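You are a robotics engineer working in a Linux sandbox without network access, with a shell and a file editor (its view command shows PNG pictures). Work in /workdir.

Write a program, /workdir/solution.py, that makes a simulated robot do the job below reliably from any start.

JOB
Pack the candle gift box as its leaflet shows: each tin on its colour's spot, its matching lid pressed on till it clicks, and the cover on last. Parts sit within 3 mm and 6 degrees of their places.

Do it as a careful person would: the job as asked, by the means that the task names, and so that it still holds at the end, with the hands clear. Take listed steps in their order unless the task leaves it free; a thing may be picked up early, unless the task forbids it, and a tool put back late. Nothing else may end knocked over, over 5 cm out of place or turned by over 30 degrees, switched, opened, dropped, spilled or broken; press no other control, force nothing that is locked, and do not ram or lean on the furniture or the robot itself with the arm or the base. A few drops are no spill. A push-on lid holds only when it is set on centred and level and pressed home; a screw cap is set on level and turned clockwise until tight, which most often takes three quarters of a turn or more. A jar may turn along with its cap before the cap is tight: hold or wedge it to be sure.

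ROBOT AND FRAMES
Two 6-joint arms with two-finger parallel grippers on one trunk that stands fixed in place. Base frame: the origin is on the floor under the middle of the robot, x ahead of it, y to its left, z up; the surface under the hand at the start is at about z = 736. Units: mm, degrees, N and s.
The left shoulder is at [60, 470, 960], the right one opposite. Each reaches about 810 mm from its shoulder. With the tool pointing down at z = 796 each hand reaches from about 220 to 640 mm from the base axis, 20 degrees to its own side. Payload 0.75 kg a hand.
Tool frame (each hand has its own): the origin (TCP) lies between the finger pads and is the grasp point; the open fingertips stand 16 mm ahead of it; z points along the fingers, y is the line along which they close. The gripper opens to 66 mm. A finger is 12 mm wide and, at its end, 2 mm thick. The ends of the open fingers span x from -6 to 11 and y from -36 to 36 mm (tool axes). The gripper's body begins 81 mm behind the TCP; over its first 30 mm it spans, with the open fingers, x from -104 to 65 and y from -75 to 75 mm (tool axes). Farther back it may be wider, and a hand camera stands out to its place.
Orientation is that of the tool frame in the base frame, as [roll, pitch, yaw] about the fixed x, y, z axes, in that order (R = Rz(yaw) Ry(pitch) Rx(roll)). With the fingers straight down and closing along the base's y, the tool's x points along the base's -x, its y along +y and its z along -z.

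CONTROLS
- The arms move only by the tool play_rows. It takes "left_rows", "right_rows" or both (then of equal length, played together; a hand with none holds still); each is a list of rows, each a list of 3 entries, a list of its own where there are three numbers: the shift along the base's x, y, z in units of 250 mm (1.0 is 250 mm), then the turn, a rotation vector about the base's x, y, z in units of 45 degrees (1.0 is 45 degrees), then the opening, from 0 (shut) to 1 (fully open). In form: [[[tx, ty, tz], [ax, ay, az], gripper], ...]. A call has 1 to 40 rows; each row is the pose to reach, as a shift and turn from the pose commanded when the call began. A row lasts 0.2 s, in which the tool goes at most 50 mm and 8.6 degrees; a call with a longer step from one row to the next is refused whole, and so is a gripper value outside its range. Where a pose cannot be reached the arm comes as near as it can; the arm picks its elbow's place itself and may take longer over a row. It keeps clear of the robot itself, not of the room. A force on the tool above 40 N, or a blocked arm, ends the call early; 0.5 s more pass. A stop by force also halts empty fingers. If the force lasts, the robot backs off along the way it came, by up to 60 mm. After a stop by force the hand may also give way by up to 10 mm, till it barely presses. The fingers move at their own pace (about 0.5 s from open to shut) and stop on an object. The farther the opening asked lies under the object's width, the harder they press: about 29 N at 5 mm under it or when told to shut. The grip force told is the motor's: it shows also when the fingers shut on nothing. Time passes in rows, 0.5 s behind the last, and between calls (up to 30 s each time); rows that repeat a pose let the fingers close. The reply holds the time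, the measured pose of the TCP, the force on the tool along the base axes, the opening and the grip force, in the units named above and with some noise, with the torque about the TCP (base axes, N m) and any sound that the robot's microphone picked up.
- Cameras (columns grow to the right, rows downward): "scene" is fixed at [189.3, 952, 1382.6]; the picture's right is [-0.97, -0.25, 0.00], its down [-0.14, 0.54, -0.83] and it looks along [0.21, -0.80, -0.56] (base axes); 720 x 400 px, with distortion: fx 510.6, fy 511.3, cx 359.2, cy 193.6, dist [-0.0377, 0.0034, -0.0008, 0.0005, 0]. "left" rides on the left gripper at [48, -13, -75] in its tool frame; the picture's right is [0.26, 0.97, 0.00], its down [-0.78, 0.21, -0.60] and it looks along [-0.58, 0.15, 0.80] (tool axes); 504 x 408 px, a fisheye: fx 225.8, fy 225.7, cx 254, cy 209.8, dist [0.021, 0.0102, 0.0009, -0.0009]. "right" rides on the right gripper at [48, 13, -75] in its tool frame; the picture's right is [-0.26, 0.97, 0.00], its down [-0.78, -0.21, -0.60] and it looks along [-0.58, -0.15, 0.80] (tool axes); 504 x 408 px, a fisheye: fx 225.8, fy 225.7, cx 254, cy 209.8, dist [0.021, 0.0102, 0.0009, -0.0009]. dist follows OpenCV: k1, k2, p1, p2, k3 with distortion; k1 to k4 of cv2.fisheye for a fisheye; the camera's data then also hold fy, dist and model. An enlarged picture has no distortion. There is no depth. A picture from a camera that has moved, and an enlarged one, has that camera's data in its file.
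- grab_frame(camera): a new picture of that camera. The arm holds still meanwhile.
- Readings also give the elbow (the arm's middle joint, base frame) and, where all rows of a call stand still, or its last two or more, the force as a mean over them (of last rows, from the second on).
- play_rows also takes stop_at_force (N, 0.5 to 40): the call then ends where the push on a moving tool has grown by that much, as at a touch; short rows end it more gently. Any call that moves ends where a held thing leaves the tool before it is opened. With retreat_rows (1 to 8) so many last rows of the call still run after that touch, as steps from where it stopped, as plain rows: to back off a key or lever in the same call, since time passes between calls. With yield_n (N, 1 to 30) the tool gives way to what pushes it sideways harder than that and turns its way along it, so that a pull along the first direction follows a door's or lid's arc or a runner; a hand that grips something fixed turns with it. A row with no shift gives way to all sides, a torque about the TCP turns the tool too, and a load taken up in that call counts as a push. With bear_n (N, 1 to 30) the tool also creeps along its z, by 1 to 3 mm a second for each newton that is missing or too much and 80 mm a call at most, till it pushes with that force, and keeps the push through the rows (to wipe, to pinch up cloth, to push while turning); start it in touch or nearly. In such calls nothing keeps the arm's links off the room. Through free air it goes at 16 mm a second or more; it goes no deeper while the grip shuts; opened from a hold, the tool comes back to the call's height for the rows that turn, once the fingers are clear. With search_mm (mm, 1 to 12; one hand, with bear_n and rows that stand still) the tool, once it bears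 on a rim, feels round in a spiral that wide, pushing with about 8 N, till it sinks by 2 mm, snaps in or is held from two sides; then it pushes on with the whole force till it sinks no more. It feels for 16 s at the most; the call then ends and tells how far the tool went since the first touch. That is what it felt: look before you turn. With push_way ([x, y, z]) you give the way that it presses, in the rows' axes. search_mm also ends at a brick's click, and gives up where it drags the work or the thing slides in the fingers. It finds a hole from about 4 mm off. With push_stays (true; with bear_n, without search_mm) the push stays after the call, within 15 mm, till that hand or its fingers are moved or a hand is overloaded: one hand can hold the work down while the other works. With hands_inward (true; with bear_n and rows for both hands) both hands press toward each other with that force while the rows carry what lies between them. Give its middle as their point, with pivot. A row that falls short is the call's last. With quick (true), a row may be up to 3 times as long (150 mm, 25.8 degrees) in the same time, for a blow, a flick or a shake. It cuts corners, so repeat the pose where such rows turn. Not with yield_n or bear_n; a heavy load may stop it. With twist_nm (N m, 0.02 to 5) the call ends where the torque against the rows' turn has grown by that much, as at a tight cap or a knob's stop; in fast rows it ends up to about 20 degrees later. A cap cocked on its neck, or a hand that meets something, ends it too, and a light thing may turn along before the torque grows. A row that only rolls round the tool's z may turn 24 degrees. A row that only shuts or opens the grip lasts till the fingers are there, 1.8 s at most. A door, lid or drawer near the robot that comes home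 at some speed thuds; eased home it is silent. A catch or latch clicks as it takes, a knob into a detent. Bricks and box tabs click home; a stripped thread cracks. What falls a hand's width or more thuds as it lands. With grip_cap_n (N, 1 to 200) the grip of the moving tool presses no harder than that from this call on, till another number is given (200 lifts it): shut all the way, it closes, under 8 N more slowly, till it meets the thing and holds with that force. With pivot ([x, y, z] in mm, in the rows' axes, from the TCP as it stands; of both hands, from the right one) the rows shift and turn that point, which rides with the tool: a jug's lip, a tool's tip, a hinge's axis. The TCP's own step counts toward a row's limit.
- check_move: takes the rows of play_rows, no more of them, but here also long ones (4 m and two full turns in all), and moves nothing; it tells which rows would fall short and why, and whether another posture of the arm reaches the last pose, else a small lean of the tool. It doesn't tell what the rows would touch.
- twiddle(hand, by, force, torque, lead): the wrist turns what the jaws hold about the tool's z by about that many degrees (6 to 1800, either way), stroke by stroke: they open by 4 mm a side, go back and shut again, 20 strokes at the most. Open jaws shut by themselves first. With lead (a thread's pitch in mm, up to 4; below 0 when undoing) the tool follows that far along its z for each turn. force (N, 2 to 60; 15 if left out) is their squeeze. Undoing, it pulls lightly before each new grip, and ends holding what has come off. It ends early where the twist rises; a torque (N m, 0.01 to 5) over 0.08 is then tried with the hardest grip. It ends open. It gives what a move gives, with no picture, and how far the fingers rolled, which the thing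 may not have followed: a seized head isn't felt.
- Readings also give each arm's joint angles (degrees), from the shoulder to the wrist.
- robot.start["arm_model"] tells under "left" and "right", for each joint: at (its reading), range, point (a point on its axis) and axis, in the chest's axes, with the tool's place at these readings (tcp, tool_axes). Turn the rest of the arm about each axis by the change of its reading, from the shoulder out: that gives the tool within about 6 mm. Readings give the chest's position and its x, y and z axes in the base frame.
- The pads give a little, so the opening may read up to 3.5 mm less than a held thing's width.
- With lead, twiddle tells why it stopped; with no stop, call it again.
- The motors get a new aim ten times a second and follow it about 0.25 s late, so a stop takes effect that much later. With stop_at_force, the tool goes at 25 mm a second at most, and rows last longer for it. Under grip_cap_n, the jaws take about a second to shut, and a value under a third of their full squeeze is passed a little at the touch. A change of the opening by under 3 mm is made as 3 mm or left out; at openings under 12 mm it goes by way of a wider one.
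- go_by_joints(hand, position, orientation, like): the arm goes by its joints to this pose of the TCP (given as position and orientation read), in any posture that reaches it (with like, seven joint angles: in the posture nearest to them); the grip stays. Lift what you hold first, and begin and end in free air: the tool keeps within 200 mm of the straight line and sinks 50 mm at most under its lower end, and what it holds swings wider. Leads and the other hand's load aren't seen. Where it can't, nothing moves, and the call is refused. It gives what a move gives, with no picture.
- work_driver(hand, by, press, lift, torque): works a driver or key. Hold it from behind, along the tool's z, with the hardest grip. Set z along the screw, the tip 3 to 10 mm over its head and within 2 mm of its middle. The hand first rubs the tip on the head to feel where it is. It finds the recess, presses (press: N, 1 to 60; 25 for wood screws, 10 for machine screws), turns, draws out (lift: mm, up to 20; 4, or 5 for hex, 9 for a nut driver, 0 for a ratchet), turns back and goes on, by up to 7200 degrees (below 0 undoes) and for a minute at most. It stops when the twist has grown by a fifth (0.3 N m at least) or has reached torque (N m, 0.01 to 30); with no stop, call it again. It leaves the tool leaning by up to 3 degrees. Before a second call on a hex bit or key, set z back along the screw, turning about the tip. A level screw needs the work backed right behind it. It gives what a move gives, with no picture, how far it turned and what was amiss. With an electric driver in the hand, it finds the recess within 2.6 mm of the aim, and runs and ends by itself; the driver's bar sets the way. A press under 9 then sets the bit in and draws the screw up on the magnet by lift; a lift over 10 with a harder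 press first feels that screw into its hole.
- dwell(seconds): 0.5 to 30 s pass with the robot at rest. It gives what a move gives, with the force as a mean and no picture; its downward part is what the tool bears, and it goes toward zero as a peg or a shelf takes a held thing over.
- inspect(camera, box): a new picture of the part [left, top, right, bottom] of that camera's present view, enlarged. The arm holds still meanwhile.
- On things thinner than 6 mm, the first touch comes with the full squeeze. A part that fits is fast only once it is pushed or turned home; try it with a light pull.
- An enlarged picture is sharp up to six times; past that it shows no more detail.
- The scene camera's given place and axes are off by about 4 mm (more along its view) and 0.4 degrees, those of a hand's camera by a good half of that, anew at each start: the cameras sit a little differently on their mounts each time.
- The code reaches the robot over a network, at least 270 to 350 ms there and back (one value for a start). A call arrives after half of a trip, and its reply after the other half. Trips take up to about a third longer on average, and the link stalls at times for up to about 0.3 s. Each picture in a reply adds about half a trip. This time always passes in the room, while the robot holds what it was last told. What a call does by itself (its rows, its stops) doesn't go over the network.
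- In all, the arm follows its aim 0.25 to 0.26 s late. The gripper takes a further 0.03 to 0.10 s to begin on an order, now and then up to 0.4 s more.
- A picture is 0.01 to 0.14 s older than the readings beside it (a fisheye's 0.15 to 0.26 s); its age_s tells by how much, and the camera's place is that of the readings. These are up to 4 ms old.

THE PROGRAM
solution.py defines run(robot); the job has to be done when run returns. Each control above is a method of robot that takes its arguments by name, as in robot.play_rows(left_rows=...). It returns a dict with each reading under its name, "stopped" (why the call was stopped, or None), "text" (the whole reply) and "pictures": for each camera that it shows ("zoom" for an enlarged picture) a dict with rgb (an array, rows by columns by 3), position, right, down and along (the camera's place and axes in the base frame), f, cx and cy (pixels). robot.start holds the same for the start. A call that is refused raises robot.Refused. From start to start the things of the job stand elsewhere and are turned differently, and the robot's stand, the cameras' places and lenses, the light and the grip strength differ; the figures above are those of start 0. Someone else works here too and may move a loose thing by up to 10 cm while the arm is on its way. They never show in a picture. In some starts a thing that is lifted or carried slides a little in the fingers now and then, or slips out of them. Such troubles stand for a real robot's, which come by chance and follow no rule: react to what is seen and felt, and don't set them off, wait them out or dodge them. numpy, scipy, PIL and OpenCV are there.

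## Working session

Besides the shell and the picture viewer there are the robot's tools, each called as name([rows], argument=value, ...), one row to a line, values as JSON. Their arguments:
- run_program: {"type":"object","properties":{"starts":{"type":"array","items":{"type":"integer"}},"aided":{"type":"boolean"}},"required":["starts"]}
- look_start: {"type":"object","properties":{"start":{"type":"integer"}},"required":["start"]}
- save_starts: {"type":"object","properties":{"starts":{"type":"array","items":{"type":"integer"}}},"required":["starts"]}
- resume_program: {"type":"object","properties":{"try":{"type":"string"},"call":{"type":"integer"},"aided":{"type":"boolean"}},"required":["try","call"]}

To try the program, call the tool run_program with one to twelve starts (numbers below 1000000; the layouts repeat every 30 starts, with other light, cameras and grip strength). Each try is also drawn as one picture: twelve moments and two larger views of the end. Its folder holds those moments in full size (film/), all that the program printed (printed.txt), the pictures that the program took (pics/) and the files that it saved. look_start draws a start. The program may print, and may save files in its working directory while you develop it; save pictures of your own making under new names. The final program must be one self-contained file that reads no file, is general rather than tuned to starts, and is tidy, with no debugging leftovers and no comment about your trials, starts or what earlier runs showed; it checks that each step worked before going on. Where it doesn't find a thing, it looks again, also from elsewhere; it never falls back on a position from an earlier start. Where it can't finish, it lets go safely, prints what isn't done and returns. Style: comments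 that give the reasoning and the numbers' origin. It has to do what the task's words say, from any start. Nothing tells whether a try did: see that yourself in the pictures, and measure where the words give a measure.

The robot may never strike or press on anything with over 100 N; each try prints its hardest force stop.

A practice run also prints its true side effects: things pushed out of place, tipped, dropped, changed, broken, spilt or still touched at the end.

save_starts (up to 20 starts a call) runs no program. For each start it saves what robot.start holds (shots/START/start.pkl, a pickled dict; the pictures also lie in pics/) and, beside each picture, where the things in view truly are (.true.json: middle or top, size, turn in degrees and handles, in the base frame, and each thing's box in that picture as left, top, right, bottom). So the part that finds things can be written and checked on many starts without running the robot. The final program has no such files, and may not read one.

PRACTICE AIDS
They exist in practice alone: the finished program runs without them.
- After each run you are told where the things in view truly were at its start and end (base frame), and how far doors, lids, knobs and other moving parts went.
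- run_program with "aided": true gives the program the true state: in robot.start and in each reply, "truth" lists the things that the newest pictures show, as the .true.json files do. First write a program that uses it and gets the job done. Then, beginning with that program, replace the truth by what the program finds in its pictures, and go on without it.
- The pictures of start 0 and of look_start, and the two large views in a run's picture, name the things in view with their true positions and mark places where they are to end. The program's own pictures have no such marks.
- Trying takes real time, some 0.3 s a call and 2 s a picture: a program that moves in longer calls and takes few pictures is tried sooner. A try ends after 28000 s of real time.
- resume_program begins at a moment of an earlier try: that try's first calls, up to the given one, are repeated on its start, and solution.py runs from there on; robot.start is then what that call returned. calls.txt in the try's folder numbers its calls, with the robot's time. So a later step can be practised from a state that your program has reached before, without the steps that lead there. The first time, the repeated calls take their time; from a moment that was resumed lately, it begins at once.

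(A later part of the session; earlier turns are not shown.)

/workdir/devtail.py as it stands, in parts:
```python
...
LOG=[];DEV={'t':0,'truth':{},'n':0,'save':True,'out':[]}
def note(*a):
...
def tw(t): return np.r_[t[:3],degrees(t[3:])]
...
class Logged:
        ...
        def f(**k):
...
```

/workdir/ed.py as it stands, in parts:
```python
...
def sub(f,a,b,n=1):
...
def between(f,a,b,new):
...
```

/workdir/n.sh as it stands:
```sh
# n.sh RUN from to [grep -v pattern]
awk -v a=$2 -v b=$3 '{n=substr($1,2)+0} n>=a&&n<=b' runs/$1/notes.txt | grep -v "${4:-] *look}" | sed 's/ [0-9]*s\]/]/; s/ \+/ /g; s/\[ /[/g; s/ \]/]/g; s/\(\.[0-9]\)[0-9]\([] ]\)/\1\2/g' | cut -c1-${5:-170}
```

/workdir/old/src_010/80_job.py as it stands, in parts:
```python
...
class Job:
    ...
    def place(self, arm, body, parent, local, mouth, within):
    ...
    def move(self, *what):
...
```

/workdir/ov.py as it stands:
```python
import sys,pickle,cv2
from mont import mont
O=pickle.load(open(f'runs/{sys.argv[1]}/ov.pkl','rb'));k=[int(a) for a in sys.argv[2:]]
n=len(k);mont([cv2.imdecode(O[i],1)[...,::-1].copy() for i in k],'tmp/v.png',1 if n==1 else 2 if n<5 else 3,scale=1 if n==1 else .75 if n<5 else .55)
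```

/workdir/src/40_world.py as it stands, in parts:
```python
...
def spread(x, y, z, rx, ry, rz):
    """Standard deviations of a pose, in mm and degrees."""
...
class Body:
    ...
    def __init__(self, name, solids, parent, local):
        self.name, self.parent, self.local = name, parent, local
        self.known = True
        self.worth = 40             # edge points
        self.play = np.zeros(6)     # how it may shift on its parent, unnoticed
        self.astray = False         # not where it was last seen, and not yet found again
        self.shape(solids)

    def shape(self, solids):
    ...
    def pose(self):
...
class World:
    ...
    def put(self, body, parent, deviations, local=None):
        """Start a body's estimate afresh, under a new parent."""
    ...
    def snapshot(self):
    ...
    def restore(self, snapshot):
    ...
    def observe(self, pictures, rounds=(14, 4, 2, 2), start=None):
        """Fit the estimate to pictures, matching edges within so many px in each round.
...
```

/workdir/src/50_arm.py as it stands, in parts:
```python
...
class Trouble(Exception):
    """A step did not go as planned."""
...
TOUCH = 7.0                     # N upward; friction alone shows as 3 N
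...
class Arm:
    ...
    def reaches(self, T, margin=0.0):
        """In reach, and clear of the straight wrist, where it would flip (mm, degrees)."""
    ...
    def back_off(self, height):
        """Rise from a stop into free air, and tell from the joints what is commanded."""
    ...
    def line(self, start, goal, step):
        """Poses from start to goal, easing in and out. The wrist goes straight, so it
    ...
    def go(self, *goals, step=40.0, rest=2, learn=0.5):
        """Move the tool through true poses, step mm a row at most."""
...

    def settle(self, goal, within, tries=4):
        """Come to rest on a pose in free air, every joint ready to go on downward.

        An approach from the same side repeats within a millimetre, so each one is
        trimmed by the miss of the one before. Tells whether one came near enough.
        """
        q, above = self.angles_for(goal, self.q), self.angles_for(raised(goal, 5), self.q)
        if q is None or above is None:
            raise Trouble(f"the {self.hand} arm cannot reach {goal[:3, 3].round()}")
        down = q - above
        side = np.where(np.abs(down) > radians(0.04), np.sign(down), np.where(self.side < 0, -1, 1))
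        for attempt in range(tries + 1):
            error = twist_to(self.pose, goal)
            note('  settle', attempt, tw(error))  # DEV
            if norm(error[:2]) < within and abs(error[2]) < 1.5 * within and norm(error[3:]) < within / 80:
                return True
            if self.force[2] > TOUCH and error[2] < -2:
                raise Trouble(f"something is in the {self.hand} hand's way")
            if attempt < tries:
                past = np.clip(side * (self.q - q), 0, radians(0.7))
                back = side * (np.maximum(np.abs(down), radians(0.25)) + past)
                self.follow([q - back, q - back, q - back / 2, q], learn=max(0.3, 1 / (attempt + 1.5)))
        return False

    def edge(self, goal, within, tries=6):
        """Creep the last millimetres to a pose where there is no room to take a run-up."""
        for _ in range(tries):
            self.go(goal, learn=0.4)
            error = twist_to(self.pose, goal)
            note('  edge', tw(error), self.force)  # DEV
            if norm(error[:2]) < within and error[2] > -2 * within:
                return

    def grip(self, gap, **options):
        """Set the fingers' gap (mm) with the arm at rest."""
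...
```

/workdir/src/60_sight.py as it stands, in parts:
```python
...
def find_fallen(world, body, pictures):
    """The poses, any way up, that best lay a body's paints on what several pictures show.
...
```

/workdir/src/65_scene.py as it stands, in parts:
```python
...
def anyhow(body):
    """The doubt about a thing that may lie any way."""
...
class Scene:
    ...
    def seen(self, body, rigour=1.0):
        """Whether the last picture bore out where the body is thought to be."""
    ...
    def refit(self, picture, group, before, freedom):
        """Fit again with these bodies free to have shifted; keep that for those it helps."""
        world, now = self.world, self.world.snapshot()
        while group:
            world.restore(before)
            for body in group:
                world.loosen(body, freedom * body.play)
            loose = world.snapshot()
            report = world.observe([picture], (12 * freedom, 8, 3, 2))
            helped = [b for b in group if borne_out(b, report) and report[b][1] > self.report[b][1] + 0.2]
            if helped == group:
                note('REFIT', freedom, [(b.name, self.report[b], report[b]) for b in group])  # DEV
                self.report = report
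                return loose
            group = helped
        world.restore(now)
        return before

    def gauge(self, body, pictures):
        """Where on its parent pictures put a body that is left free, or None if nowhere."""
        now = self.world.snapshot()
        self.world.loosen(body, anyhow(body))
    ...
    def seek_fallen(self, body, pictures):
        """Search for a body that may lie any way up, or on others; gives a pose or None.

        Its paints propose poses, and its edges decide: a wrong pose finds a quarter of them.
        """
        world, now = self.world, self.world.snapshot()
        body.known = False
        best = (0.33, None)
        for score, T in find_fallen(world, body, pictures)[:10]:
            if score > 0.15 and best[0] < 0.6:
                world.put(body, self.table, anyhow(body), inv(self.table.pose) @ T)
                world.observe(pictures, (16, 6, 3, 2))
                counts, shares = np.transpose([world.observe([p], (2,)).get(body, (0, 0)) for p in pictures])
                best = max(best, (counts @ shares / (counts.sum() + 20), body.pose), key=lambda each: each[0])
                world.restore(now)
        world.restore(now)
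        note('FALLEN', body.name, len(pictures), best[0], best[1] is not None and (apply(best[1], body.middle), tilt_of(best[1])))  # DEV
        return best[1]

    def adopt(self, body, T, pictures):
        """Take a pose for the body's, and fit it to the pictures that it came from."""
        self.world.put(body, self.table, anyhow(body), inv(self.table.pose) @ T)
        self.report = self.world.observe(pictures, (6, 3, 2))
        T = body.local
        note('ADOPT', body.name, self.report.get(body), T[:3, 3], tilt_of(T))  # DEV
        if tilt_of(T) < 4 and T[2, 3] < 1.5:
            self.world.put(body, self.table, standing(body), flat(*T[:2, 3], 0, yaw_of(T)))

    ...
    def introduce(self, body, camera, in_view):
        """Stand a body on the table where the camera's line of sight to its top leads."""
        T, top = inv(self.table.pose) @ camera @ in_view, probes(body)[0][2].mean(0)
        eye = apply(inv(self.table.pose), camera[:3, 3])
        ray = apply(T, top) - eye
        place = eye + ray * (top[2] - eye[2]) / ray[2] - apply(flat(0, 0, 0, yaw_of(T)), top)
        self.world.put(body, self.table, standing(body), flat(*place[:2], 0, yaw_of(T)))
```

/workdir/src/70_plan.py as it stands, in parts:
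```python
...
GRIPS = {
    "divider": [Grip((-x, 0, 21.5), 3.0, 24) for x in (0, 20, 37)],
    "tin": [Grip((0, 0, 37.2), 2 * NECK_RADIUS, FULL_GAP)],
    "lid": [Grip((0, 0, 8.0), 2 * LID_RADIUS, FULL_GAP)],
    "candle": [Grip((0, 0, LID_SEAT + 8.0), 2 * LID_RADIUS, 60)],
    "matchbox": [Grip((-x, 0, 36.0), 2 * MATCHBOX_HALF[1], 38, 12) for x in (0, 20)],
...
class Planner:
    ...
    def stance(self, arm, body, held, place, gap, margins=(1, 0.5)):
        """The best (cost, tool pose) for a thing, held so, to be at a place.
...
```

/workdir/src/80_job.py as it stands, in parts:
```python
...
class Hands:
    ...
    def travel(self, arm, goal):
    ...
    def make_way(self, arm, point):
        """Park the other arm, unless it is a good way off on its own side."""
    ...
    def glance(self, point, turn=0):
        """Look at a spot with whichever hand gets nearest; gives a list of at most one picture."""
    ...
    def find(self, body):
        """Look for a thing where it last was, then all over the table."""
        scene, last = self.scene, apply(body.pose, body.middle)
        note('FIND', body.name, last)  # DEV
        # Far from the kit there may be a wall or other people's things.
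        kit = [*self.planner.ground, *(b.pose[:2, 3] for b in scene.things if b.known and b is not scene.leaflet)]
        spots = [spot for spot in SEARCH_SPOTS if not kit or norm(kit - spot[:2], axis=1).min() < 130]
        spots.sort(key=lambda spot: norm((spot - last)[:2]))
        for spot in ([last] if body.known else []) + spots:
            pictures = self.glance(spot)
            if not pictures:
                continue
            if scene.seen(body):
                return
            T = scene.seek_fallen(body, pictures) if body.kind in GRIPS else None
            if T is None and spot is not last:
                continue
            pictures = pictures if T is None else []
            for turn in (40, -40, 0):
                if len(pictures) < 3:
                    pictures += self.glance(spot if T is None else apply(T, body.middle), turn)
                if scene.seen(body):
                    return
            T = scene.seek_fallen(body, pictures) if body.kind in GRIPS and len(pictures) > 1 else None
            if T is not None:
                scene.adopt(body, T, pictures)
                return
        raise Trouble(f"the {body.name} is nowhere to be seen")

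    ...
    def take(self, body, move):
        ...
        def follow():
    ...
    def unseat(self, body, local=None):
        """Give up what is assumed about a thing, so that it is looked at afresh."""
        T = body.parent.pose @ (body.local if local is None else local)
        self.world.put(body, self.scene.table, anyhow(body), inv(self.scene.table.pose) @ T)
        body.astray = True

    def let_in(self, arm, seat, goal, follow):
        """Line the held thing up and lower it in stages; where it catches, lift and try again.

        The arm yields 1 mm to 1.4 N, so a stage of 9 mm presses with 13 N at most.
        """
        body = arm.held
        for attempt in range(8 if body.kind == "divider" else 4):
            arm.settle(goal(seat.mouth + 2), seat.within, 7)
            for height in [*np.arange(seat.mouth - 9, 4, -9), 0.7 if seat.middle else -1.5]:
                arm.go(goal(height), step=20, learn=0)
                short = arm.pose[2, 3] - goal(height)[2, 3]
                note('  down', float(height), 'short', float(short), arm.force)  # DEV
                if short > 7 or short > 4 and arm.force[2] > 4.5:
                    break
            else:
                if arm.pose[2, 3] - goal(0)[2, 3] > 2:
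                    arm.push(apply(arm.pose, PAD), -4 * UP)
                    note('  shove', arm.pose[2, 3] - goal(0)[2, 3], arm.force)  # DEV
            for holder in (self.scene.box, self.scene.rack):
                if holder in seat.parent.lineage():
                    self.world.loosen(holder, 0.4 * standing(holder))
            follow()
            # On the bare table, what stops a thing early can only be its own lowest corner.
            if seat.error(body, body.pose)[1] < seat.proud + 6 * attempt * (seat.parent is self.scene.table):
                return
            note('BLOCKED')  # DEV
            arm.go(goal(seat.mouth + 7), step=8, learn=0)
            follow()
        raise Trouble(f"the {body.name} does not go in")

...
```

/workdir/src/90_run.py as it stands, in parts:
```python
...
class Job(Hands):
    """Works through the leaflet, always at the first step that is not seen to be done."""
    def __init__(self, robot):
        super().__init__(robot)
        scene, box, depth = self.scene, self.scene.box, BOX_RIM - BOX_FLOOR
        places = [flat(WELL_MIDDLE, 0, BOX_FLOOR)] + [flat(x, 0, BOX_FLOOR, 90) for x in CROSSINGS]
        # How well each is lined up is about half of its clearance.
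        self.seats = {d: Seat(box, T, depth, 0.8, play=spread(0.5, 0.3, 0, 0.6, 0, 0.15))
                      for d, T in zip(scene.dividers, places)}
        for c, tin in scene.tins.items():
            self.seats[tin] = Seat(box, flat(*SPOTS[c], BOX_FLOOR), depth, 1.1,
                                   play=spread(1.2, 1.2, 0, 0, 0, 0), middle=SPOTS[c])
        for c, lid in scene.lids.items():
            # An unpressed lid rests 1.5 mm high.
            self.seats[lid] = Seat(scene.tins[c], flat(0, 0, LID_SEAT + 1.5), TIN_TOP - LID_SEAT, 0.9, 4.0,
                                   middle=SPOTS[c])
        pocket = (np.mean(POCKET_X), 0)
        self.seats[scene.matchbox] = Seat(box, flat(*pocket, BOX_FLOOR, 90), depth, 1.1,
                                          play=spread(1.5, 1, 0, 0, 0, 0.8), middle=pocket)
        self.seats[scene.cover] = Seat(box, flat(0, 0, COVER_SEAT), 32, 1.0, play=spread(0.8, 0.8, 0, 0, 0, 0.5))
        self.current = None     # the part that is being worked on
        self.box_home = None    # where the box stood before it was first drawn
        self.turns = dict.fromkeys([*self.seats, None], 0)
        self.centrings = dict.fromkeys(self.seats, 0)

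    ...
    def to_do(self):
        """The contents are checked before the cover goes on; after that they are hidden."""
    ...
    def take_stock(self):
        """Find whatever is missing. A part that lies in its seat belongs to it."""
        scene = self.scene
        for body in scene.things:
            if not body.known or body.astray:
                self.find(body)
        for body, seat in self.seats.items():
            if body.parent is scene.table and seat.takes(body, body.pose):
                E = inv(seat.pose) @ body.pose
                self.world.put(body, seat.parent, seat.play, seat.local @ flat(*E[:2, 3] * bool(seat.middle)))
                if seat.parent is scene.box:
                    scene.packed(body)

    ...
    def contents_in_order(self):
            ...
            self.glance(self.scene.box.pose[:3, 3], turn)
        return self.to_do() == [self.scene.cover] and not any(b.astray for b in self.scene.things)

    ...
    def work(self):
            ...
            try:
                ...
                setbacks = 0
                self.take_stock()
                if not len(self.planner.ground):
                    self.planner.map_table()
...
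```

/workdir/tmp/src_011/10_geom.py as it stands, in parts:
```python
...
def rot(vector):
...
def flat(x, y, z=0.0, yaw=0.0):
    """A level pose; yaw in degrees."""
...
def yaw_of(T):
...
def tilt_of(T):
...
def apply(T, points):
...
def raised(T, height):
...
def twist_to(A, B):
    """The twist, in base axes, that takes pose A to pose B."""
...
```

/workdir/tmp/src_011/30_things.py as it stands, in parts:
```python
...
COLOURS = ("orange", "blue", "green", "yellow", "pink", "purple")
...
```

```bash
cd /workdir && bash n.sh 018_start34 500 528 'look' 150; python tt.py 018_start34 "green lid" 500 530 1;python tt.py 018_start34 "green tin" 500 530 0.8
```

```text
[500] edge [-1.7 0.6 -1.7 0.2 0.6 -0.3] [3.1 -1.7 6.3]
[501] edge [0.2 0.2 -2.0 0.2 -0.0 -0.0] [-1.5 0.7 3.]
[502] edge [-1.0 0.6 -1.9 -0. 0.2 0.0] [-5.1 1.6 3.4]
[503] edge [-1.1 0.5 -1.8 0.2 0.2 0.0] [0.7 -0.2 6.2]
[504] edge [-1.1 0.7 -1.7 0.0 0.3 -0.1] [2.8 -0.8 8.1]
[505] peer (47, 0.76) (233, 0.78) off [-0.3 -0.0 2.4 -3.1 8.5 45.2]
[506] own (77, 0.72) (23, 0.43) off [-0.4 -0.0 2.7 -3.0 8.2 45.1] slid [1.2 0.0 -0.4 0.1 10.2 -0.0] 52.5 [2.8 -0.8 8.1]
[506] true [-1.2 0.5]
[507] edge [-1.2 0.6 -2.0 0.0 0.1 0.1] [2.4 0.3 9.8]
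[508] edge [-1.2 0.7 -1.9 0.0 0.2 0.2] [1.7 -0.7 11.6]
[509] edge [-1.2 0.7 -1.9 0.5 0.4 -0.0] [1.6 -1.3 10.7]
[510] edge [-1.5 1.0 -2.0 0.0 0.3 -0.1] [-4.4 2.6 6.5]
[511] edge [-1.5 1.2 -1.8 0.1 0.2 0.0] [1.5 -0.5 10.]
[512] edge [-1.5 1.1 -1.7 0.1 0.2 0.0] [1.7 -1.8 10.9]
[513] peer (45, 0.82) (231, 0.80) off [-0.1 -0.0 2.3 -2.9 8.2 45.1]
[514] own (78, 0.73) (24, 0.45) off [-0.6 0.1 2.5 -2.8 8.0 45.1] slid [1.2 0.0 -0.5 0.1 10.3 -0.0] 52.5 [1.7 -1.8 10.9]
[514] true [-1.6 0.8]
[515] edge [-1.5 1.3 -1.7 0.4 0.4 -0.1] [2. -2. 11.8]
[516] edge [-1.2 1.2 -1.8 0.3 0.3 -0.2] [3.7 -1.2 7.7]
[517] edge [-1.0 1.1 -1.7 0.3 0.3 -0.2] [4.8 -2.1 9.5]
[518] edge [-1.0 0.3 -1.6 0.3 0.2 -0.2] [1.6 -1.6 9.5]
[519] edge [-0.5 -0.1 -1.6 0.0 0.0 -0.1] [1.3 -1.6 9.3]
[520] peer (45, 0.84) (229, 0.78) off [0.0 -0.0 2.2 -2.8 8.0 45.2]
[521] own (77, 0.74) (22, 0.48) off [-0.3 -0.1 2.2 -2.7 7.8 45.1] slid [1.2 -0.0 -0.5 0.1 10.2 -0.0] 52.5 [1.3 -1.6 9.3]
[525] peer (68, 0.20) (239, 0.81) off [0.4 0.5 0. 0. 0. -0.]
[526] own (64, 0.5) (18, 0.55) off [0.4 0.5 0. 0. 0. 0.] slid None 65.5 [0.7 0.1 -1.6]
[526] gauge (70, 0.77) [-0.6 -0.7 2.2 -5.1 5.9 0.]
[526] placed green lid [0.6 -0. 0.]
[526] TROUBLE the green lid does not sit right
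[526] FIND green lid [421.6 282.4 792.9]
500:-74,-28,44,-96,9 501:-73,-30,44,-96,9 502:-73,-29,44,-96,9
500:-74,-29,24,-74,0 501:-74,-31,24,-75,0 502:-74,-29,24,-75,0 515:-73,-30,24,-75,0 516:-74,-29,24,-75,0 519:-74,-30,24,-75,0
```

```bash
cd /workdir && bash n.sh 018_start34 478 499 'look' 150; python tt.py 018_start34 "green lid" 478 499 0.8;python tt.py 018_start34 "green tin" 478 499 0.8; python tt.py 018_start44 matchbox 655 700 3; python ov.py 018_start44 667 673 681 685
```

```text
[479] peer (64, 0.56) (220, 0.8) off [-1.8 0.0 16.4 0.0 0.2 0.3]
[480] own (72, 0.87) (19, 0.63) off [-2.2 0.4 16.3 0.0 0.0 0.2] slid [-0.4 0.0 0.4 -0.0 0.1 0.] 52.5 [-0.5 0.5 1.1]
[480] settle 0 [0.8 -2.1 -2.4 -0.0 0.0 -0.2]
[481] settle 1 [-1.5 1.3 0.9 -0.0 0.3 0.0]
[482] settle 2 [0.0 -1.1 0.7 0.1 -0.4 -0.3]
[483] settle 3 [-1.7 0.2 -0.2 0.0 0.0 -0.2]
[484] settle 4 [-1.7 0.3 -1.7 0.0 0.5 0.1]
[485] settle 5 [-1. 1.3 -0.8 0.1 0.1 0.0]
[486] settle 6 [0.2 0.2 1.1 -0.3 -0.1 0.1]
[487] down 0.7 short 1.8 [-0.5 0.2 3.3]
[488] shove 2.4 [1.1 -0.8 8.7]
[489] REFIT 2 [('green lid', (41, 0.17), (47, 0.85))]
[489] peer (47, 0.85) (231, 0.80) off [1.1 -0.2 3.2 -0.1 9.3 0.2]
[490] own (80, 0.75) (23, 0.56) off [-0.1 0.9 3.0 0.0 8.9 0.1] slid [1.1 -0. -0.2 0.0 9.7 -0.0] 52.5 [1.1 -0.8 8.7]
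[490] true [-1.9 0.7]
[491] edge [-2.1 0.9 -2.1 -0.0 0.0 -0.0] [-0.3 0.5 8.7]
[492] edge [-2.3 1.0 -2.0 0.0 0.1 -0.0] [-0.9 -0.3 9.]
[493] edge [-2.4 1.0 -2.0 0.1 0.5 0.0] [2.2 -2. 8.5]
[494] edge [-2.3 0.8 -2.0 0.4 0.4 0.0] [3.3 -2.9 7.1]
[495] edge [-1.9 0.7 -2.0 0.3 0.4 -0.0] [2.6 -0.7 7.5]
[496] edge [-1.8 0.6 -2.0 0.3 0.4 -0.0] [2.2 -0.4 6.3]
[497] peer (47, 0.85) (226, 0.80) off [-0.1 -0.0 2.6 -3.4 8.5 45.1]
[498] own (80, 0.8) (22, 0.45) off [-0.3 -0.0 2.8 -3.3 8.4 45.1] slid [1.2 0.0 -0.3 0.1 10.1 -0.0] 52.5 [2.2 -0.4 6.3]
[498] true [-1.9 0.7]
[499] edge [-2.0 0.8 -1.7 0.2 0.6 0.1] [2.6 -0.3 8.5]
478:-75,-31,58,-96,0 481:-73,-28,55,-96,0 482:-74,-30,55,-96,1 483:-74,-28,56,-96,0 484:-74,-28,58,-96,1 485:-73,-29,57,-96,0 486:-73,-30,55,-96,0 487:-73,-28,45,-96,9 493:-73,-28,44,-96,9 494:-73,-28,44,-97,9 495:-73,-28,44,-96,9 499:-73,-28,44,-97,9
478:-73,-30,24,-75,0 487:-74,-29,24,-75,0 491:-74,-28,24,-75,0 492:-74,-29,24,-75,0 495:-74,-28,24,-75,0 498:-74,-29,24,-75,0
655:-30,-144,21,-55,0 660:-29,-142,48,-55,1 662:31,-87,49,-20,35 678:32,-87,73,-21,34 680:89,-1,100,4,34 683:90,0,84,5,32 686:90,1,111,5,32 688:203,-190,46,5,3 690:202,-188,33,6,3 692:201,-189,23,6,2
```

View /workdir/tmp/v.png

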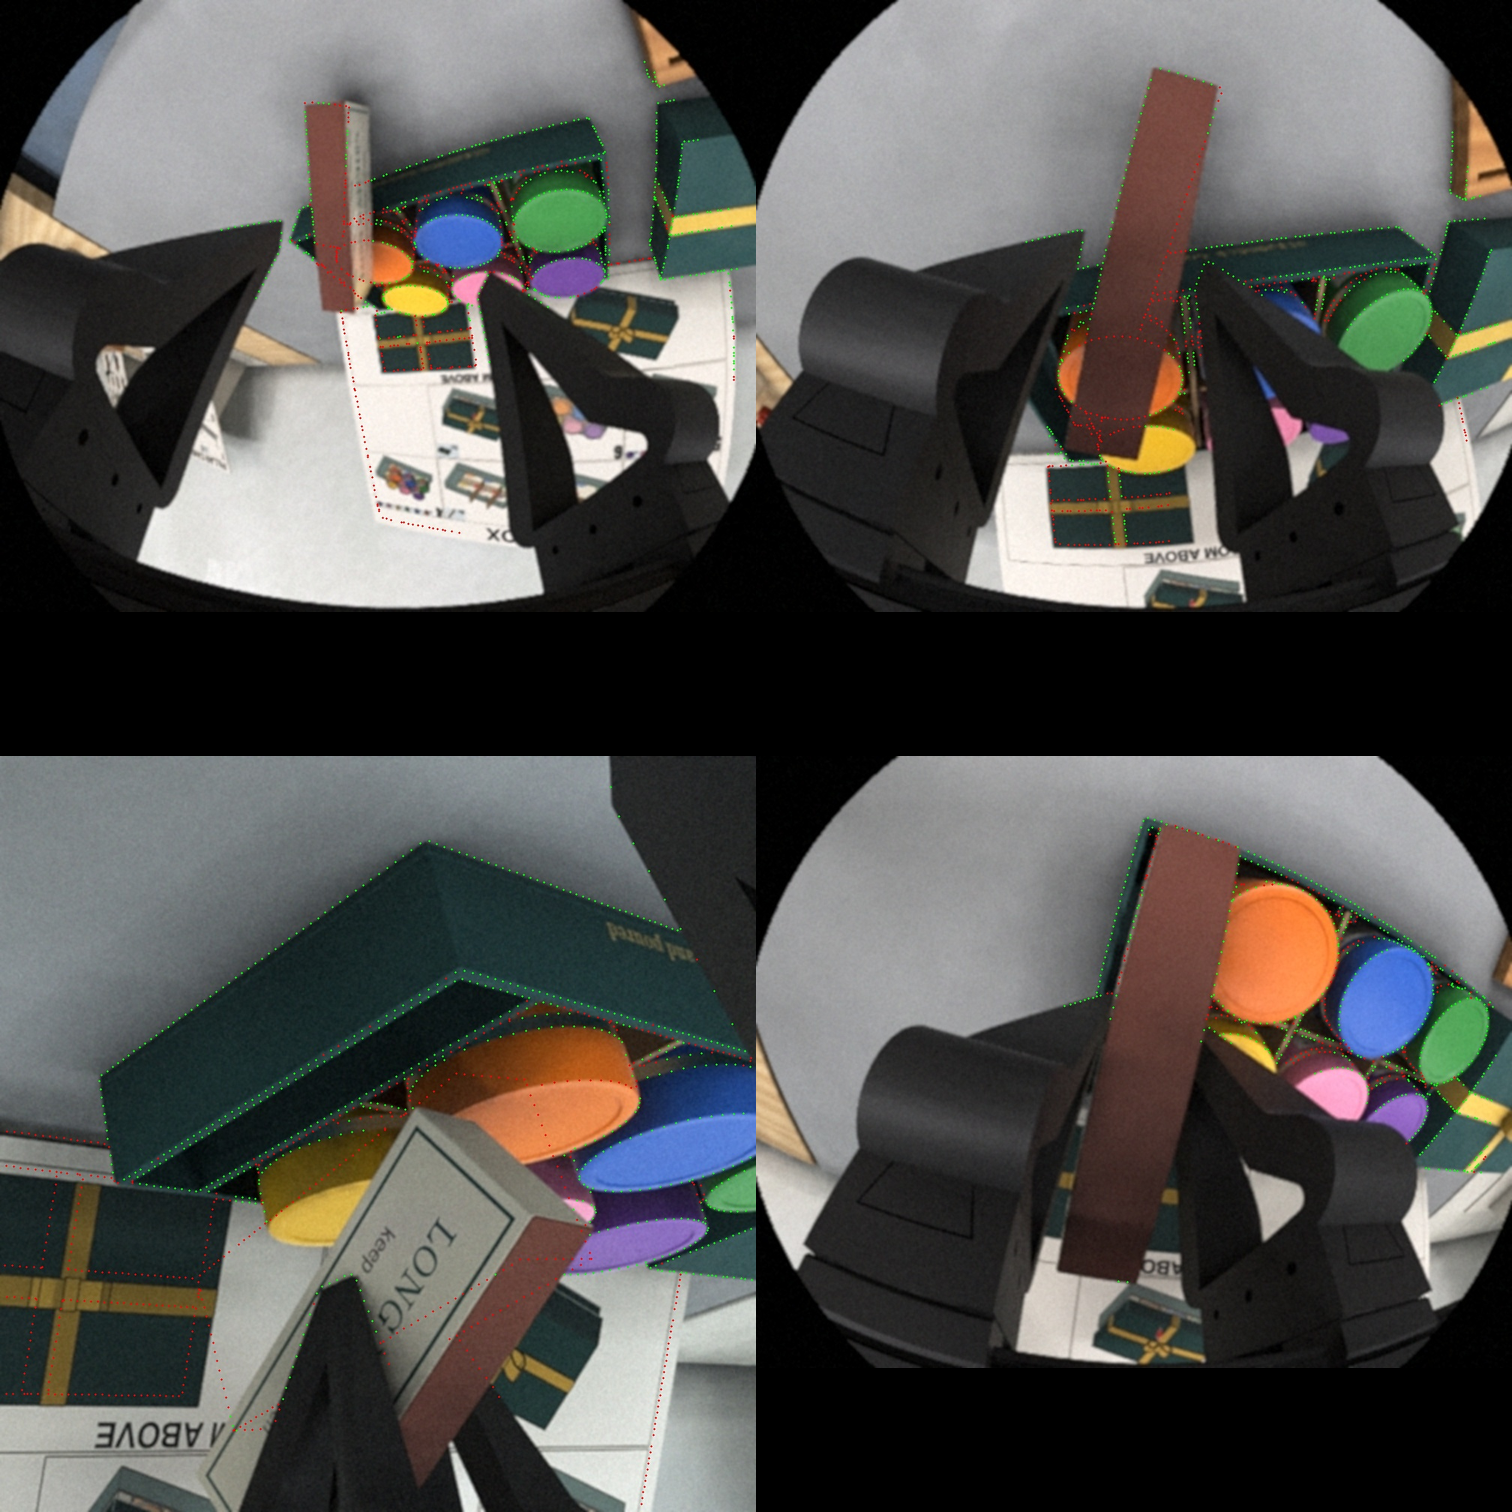

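```bash
cd /workdir && python - <<'E'
from ed import *
sub('40_world.py','''not yet found again
''','''not yet found again
        self.upset = False          # moved by chance, so that it may lie any way
''')
between('65_scene.py','''        world, now = self.world, self.world.snapshot()
        body.known = False
        best''','        note(\'FALLEN','''        world, now = self.world, self.world.snapshot()

        def proposals():
            if body.known and not body.astray:
                yield body.pose
            body.known = False
            yield from [T for score, T in find_fallen(world, body, pictures)[:10] if score > 0.15]

        best = (0.33, None)
        for T in proposals():
            world.put(body, self.table, anyhow(body), inv(self.table.pose) @ T)
            world.observe(pictures, (16, 6, 3, 2))
            counts, shares = np.transpose([world.observe([p], (2,)).get(body, (0, 0)) for p in pictures])
            best = max(best, (counts @ shares / (counts.sum() + 20), body.pose), key=lambda each: each[0])
            world.restore(now)
            if best[0] > 0.6:
                break
        world.restore(now)
''')
sub('65_scene.py','''        T = body.local
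        note('ADOPT''','''        T, body.upset = body.local, False
        note('ADOPT''')
sub('65_scene.py','''flat(*place[:2], 0, yaw_of(T)))''','''flat(*place[:2], 0, yaw_of(T)))
        body.upset = self.album is None and body.kind in GRIPS''')
between('80_job.py','''            if scene.seen(body):
                return
            T = scene''','        raise Trouble(f"the {body.name} is nowhere','''            if scene.seen(body) and not body.upset:
                return
            # One view can only hint at how a thing lies; it takes others to be sure.
            T = scene.seek_fallen(body, pictures) if body.kind in GRIPS else None
            if T is None and spot is not last:
                continue
            pictures = pictures if T is None else []
            for turn in (40, -40, 0):
                if len(pictures) < 3:
                    pictures += self.glance(spot if T is None else apply(T, body.middle), turn)
                if scene.seen(body) and not body.upset:
                    return
            T = scene.seek_fallen(body, pictures) if body.kind in GRIPS and pictures else None
            if T is not None:
                scene.adopt(body, T, pictures)
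                return
''')
sub('80_job.py','''inv(self.scene.table.pose) @ T)
        body.astray = True''','''inv(self.scene.table.pose) @ T)
        body.astray = body.upset = True''')
sub('90_run.py','if not body.known or body.astray:','if not body.known or body.astray or body.upset:')
sub('90_run.py','''        return self.to_do() == [self.scene.cover] and not any(b.astray for b in self.scene.things)''','''        self.take_stock()
        return self.to_do() == [self.scene.cover]''')
sub('90_run.py','''32, 1.0, play=spread(0.8, 0.8, 0, 0, 0, 0.5))''','''32, 1.0,
                                       play=spread(0.8, 0.8, 0, 0, 0, 0.5), middle=(0, 0))''')
sub('80_job.py','''            # On the bare table, what stops a thing early can only be its own lowest corner.
            if seat.error(body, body.pose)[1] < seat.proud + 6 * attempt * (seat.parent is self.scene.table):
                return
''','''            _, height, turn = seat.error(body, body.pose)
            # On the bare table, what stops a thing early can only be its own lowest corner.
            if height < seat.proud + 6 * attempt * on_table and (on_table or turn < 5):
                return
''')
sub('80_job.py','''        body = arm.held
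        for attempt in range(8''','''        body, on_table = arm.held, seat.parent is self.scene.table
        for attempt in range(8''')
sub('80_job.py','seat.within, 7)','seat.within, 6)')
between('50_arm.py','    def settle','        q, above','''    def settle(self, goal, within, tries=3):
        """Come to rest on a pose in free air, every joint ready to go on downward.

        An approach from the same side repeats within a millimetre, so each one is
        trimmed by the miss of the one before. After so many tries less and less is asked.
        """
''')
between('50_arm.py','        for attempt in range(tries + 1):','    def edge','''        for attempt in range(tries + 10):
            error, allowed = twist_to(self.pose, goal), within * 1.2 ** max(0, attempt - tries)
            note('  settle', attempt, tw(error))  # DEV
            if norm(error[:2]) < allowed and abs(error[2]) < 1.5 * allowed and norm(error[3:]) < allowed / 80:
                return
            if self.force[2] > TOUCH and error[2] < -2:
                raise Trouble(f"something is in the {self.hand} hand's way")
            past = np.clip(side * (self.q - q), 0, radians(0.7))
            back = side * (np.maximum(np.abs(down), radians(0.25)) + past)
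            self.follow([q - back, q - back, q - back / 2, q], learn=max(0.3, 1 / (attempt + 1.5)))

''')
E
cat > exp_fall.py <<'E'
STAGED={}
def bring(J,b,move,_bring=Job.bring):
    """practice only: let things go on their way to the box"""
    rg=STAGED.setdefault('rg',np.random.default_rng(int(J.robot.start['left_position'][0]*10)));pick=STAGED.setdefault('c',COLOURS[rg.integers(6)])
    STAGED.get(b,[]).append((len(LOG),round(tilt_of(b.pose)),DEV['truth'].get(b.name,{}).get('tilt')))
    if b.name not in('matchbox','cover',pick+' tin') or b in STAGED or not move.arm or move.seat.parent is J.scene.table: return _bring(J,b,move)
    STAGED[b]=[];J.take(b,move);arm=move.arm;arm.go(raised(arm.pose,25),step=10);J.make_way(arm,J.scene.box.pose[:3,3])
    goal=raised(J.planner.stance(arm,b,b.local,move.seat.pose,move.grip.width+7,(1,.5,.1))[1],52)
    way=arm.line(raised(arm.pose,35),goal,30);k=int(len(way)*rg.uniform(.25,.8))
    for i in range(50):
        T=way[k] if b.kind=='cover' else raised(way[k],12)@pose(matrix=rot((radians(rg.choice([-1,1])*rg.uniform(25,40)),0,0)))
        if arm.reaches(T,5): break
    J.travel(arm,T);J.unseat(b);arm.held=None;arm.grip(66,grip_cap_n=200);arm.back_off(35);raise Trouble('staged')
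Job.bring=bring
def finish(J,f=Job.finish):
    f(J);print({b.name:v for b,v in STAGED.items() if b not in('rg','c')})
Job.finish=finish
E
python build.py exp_fall.py; python pl.py '[(n,n,0) for n in range(4)]'
```

```text
(no output)
```

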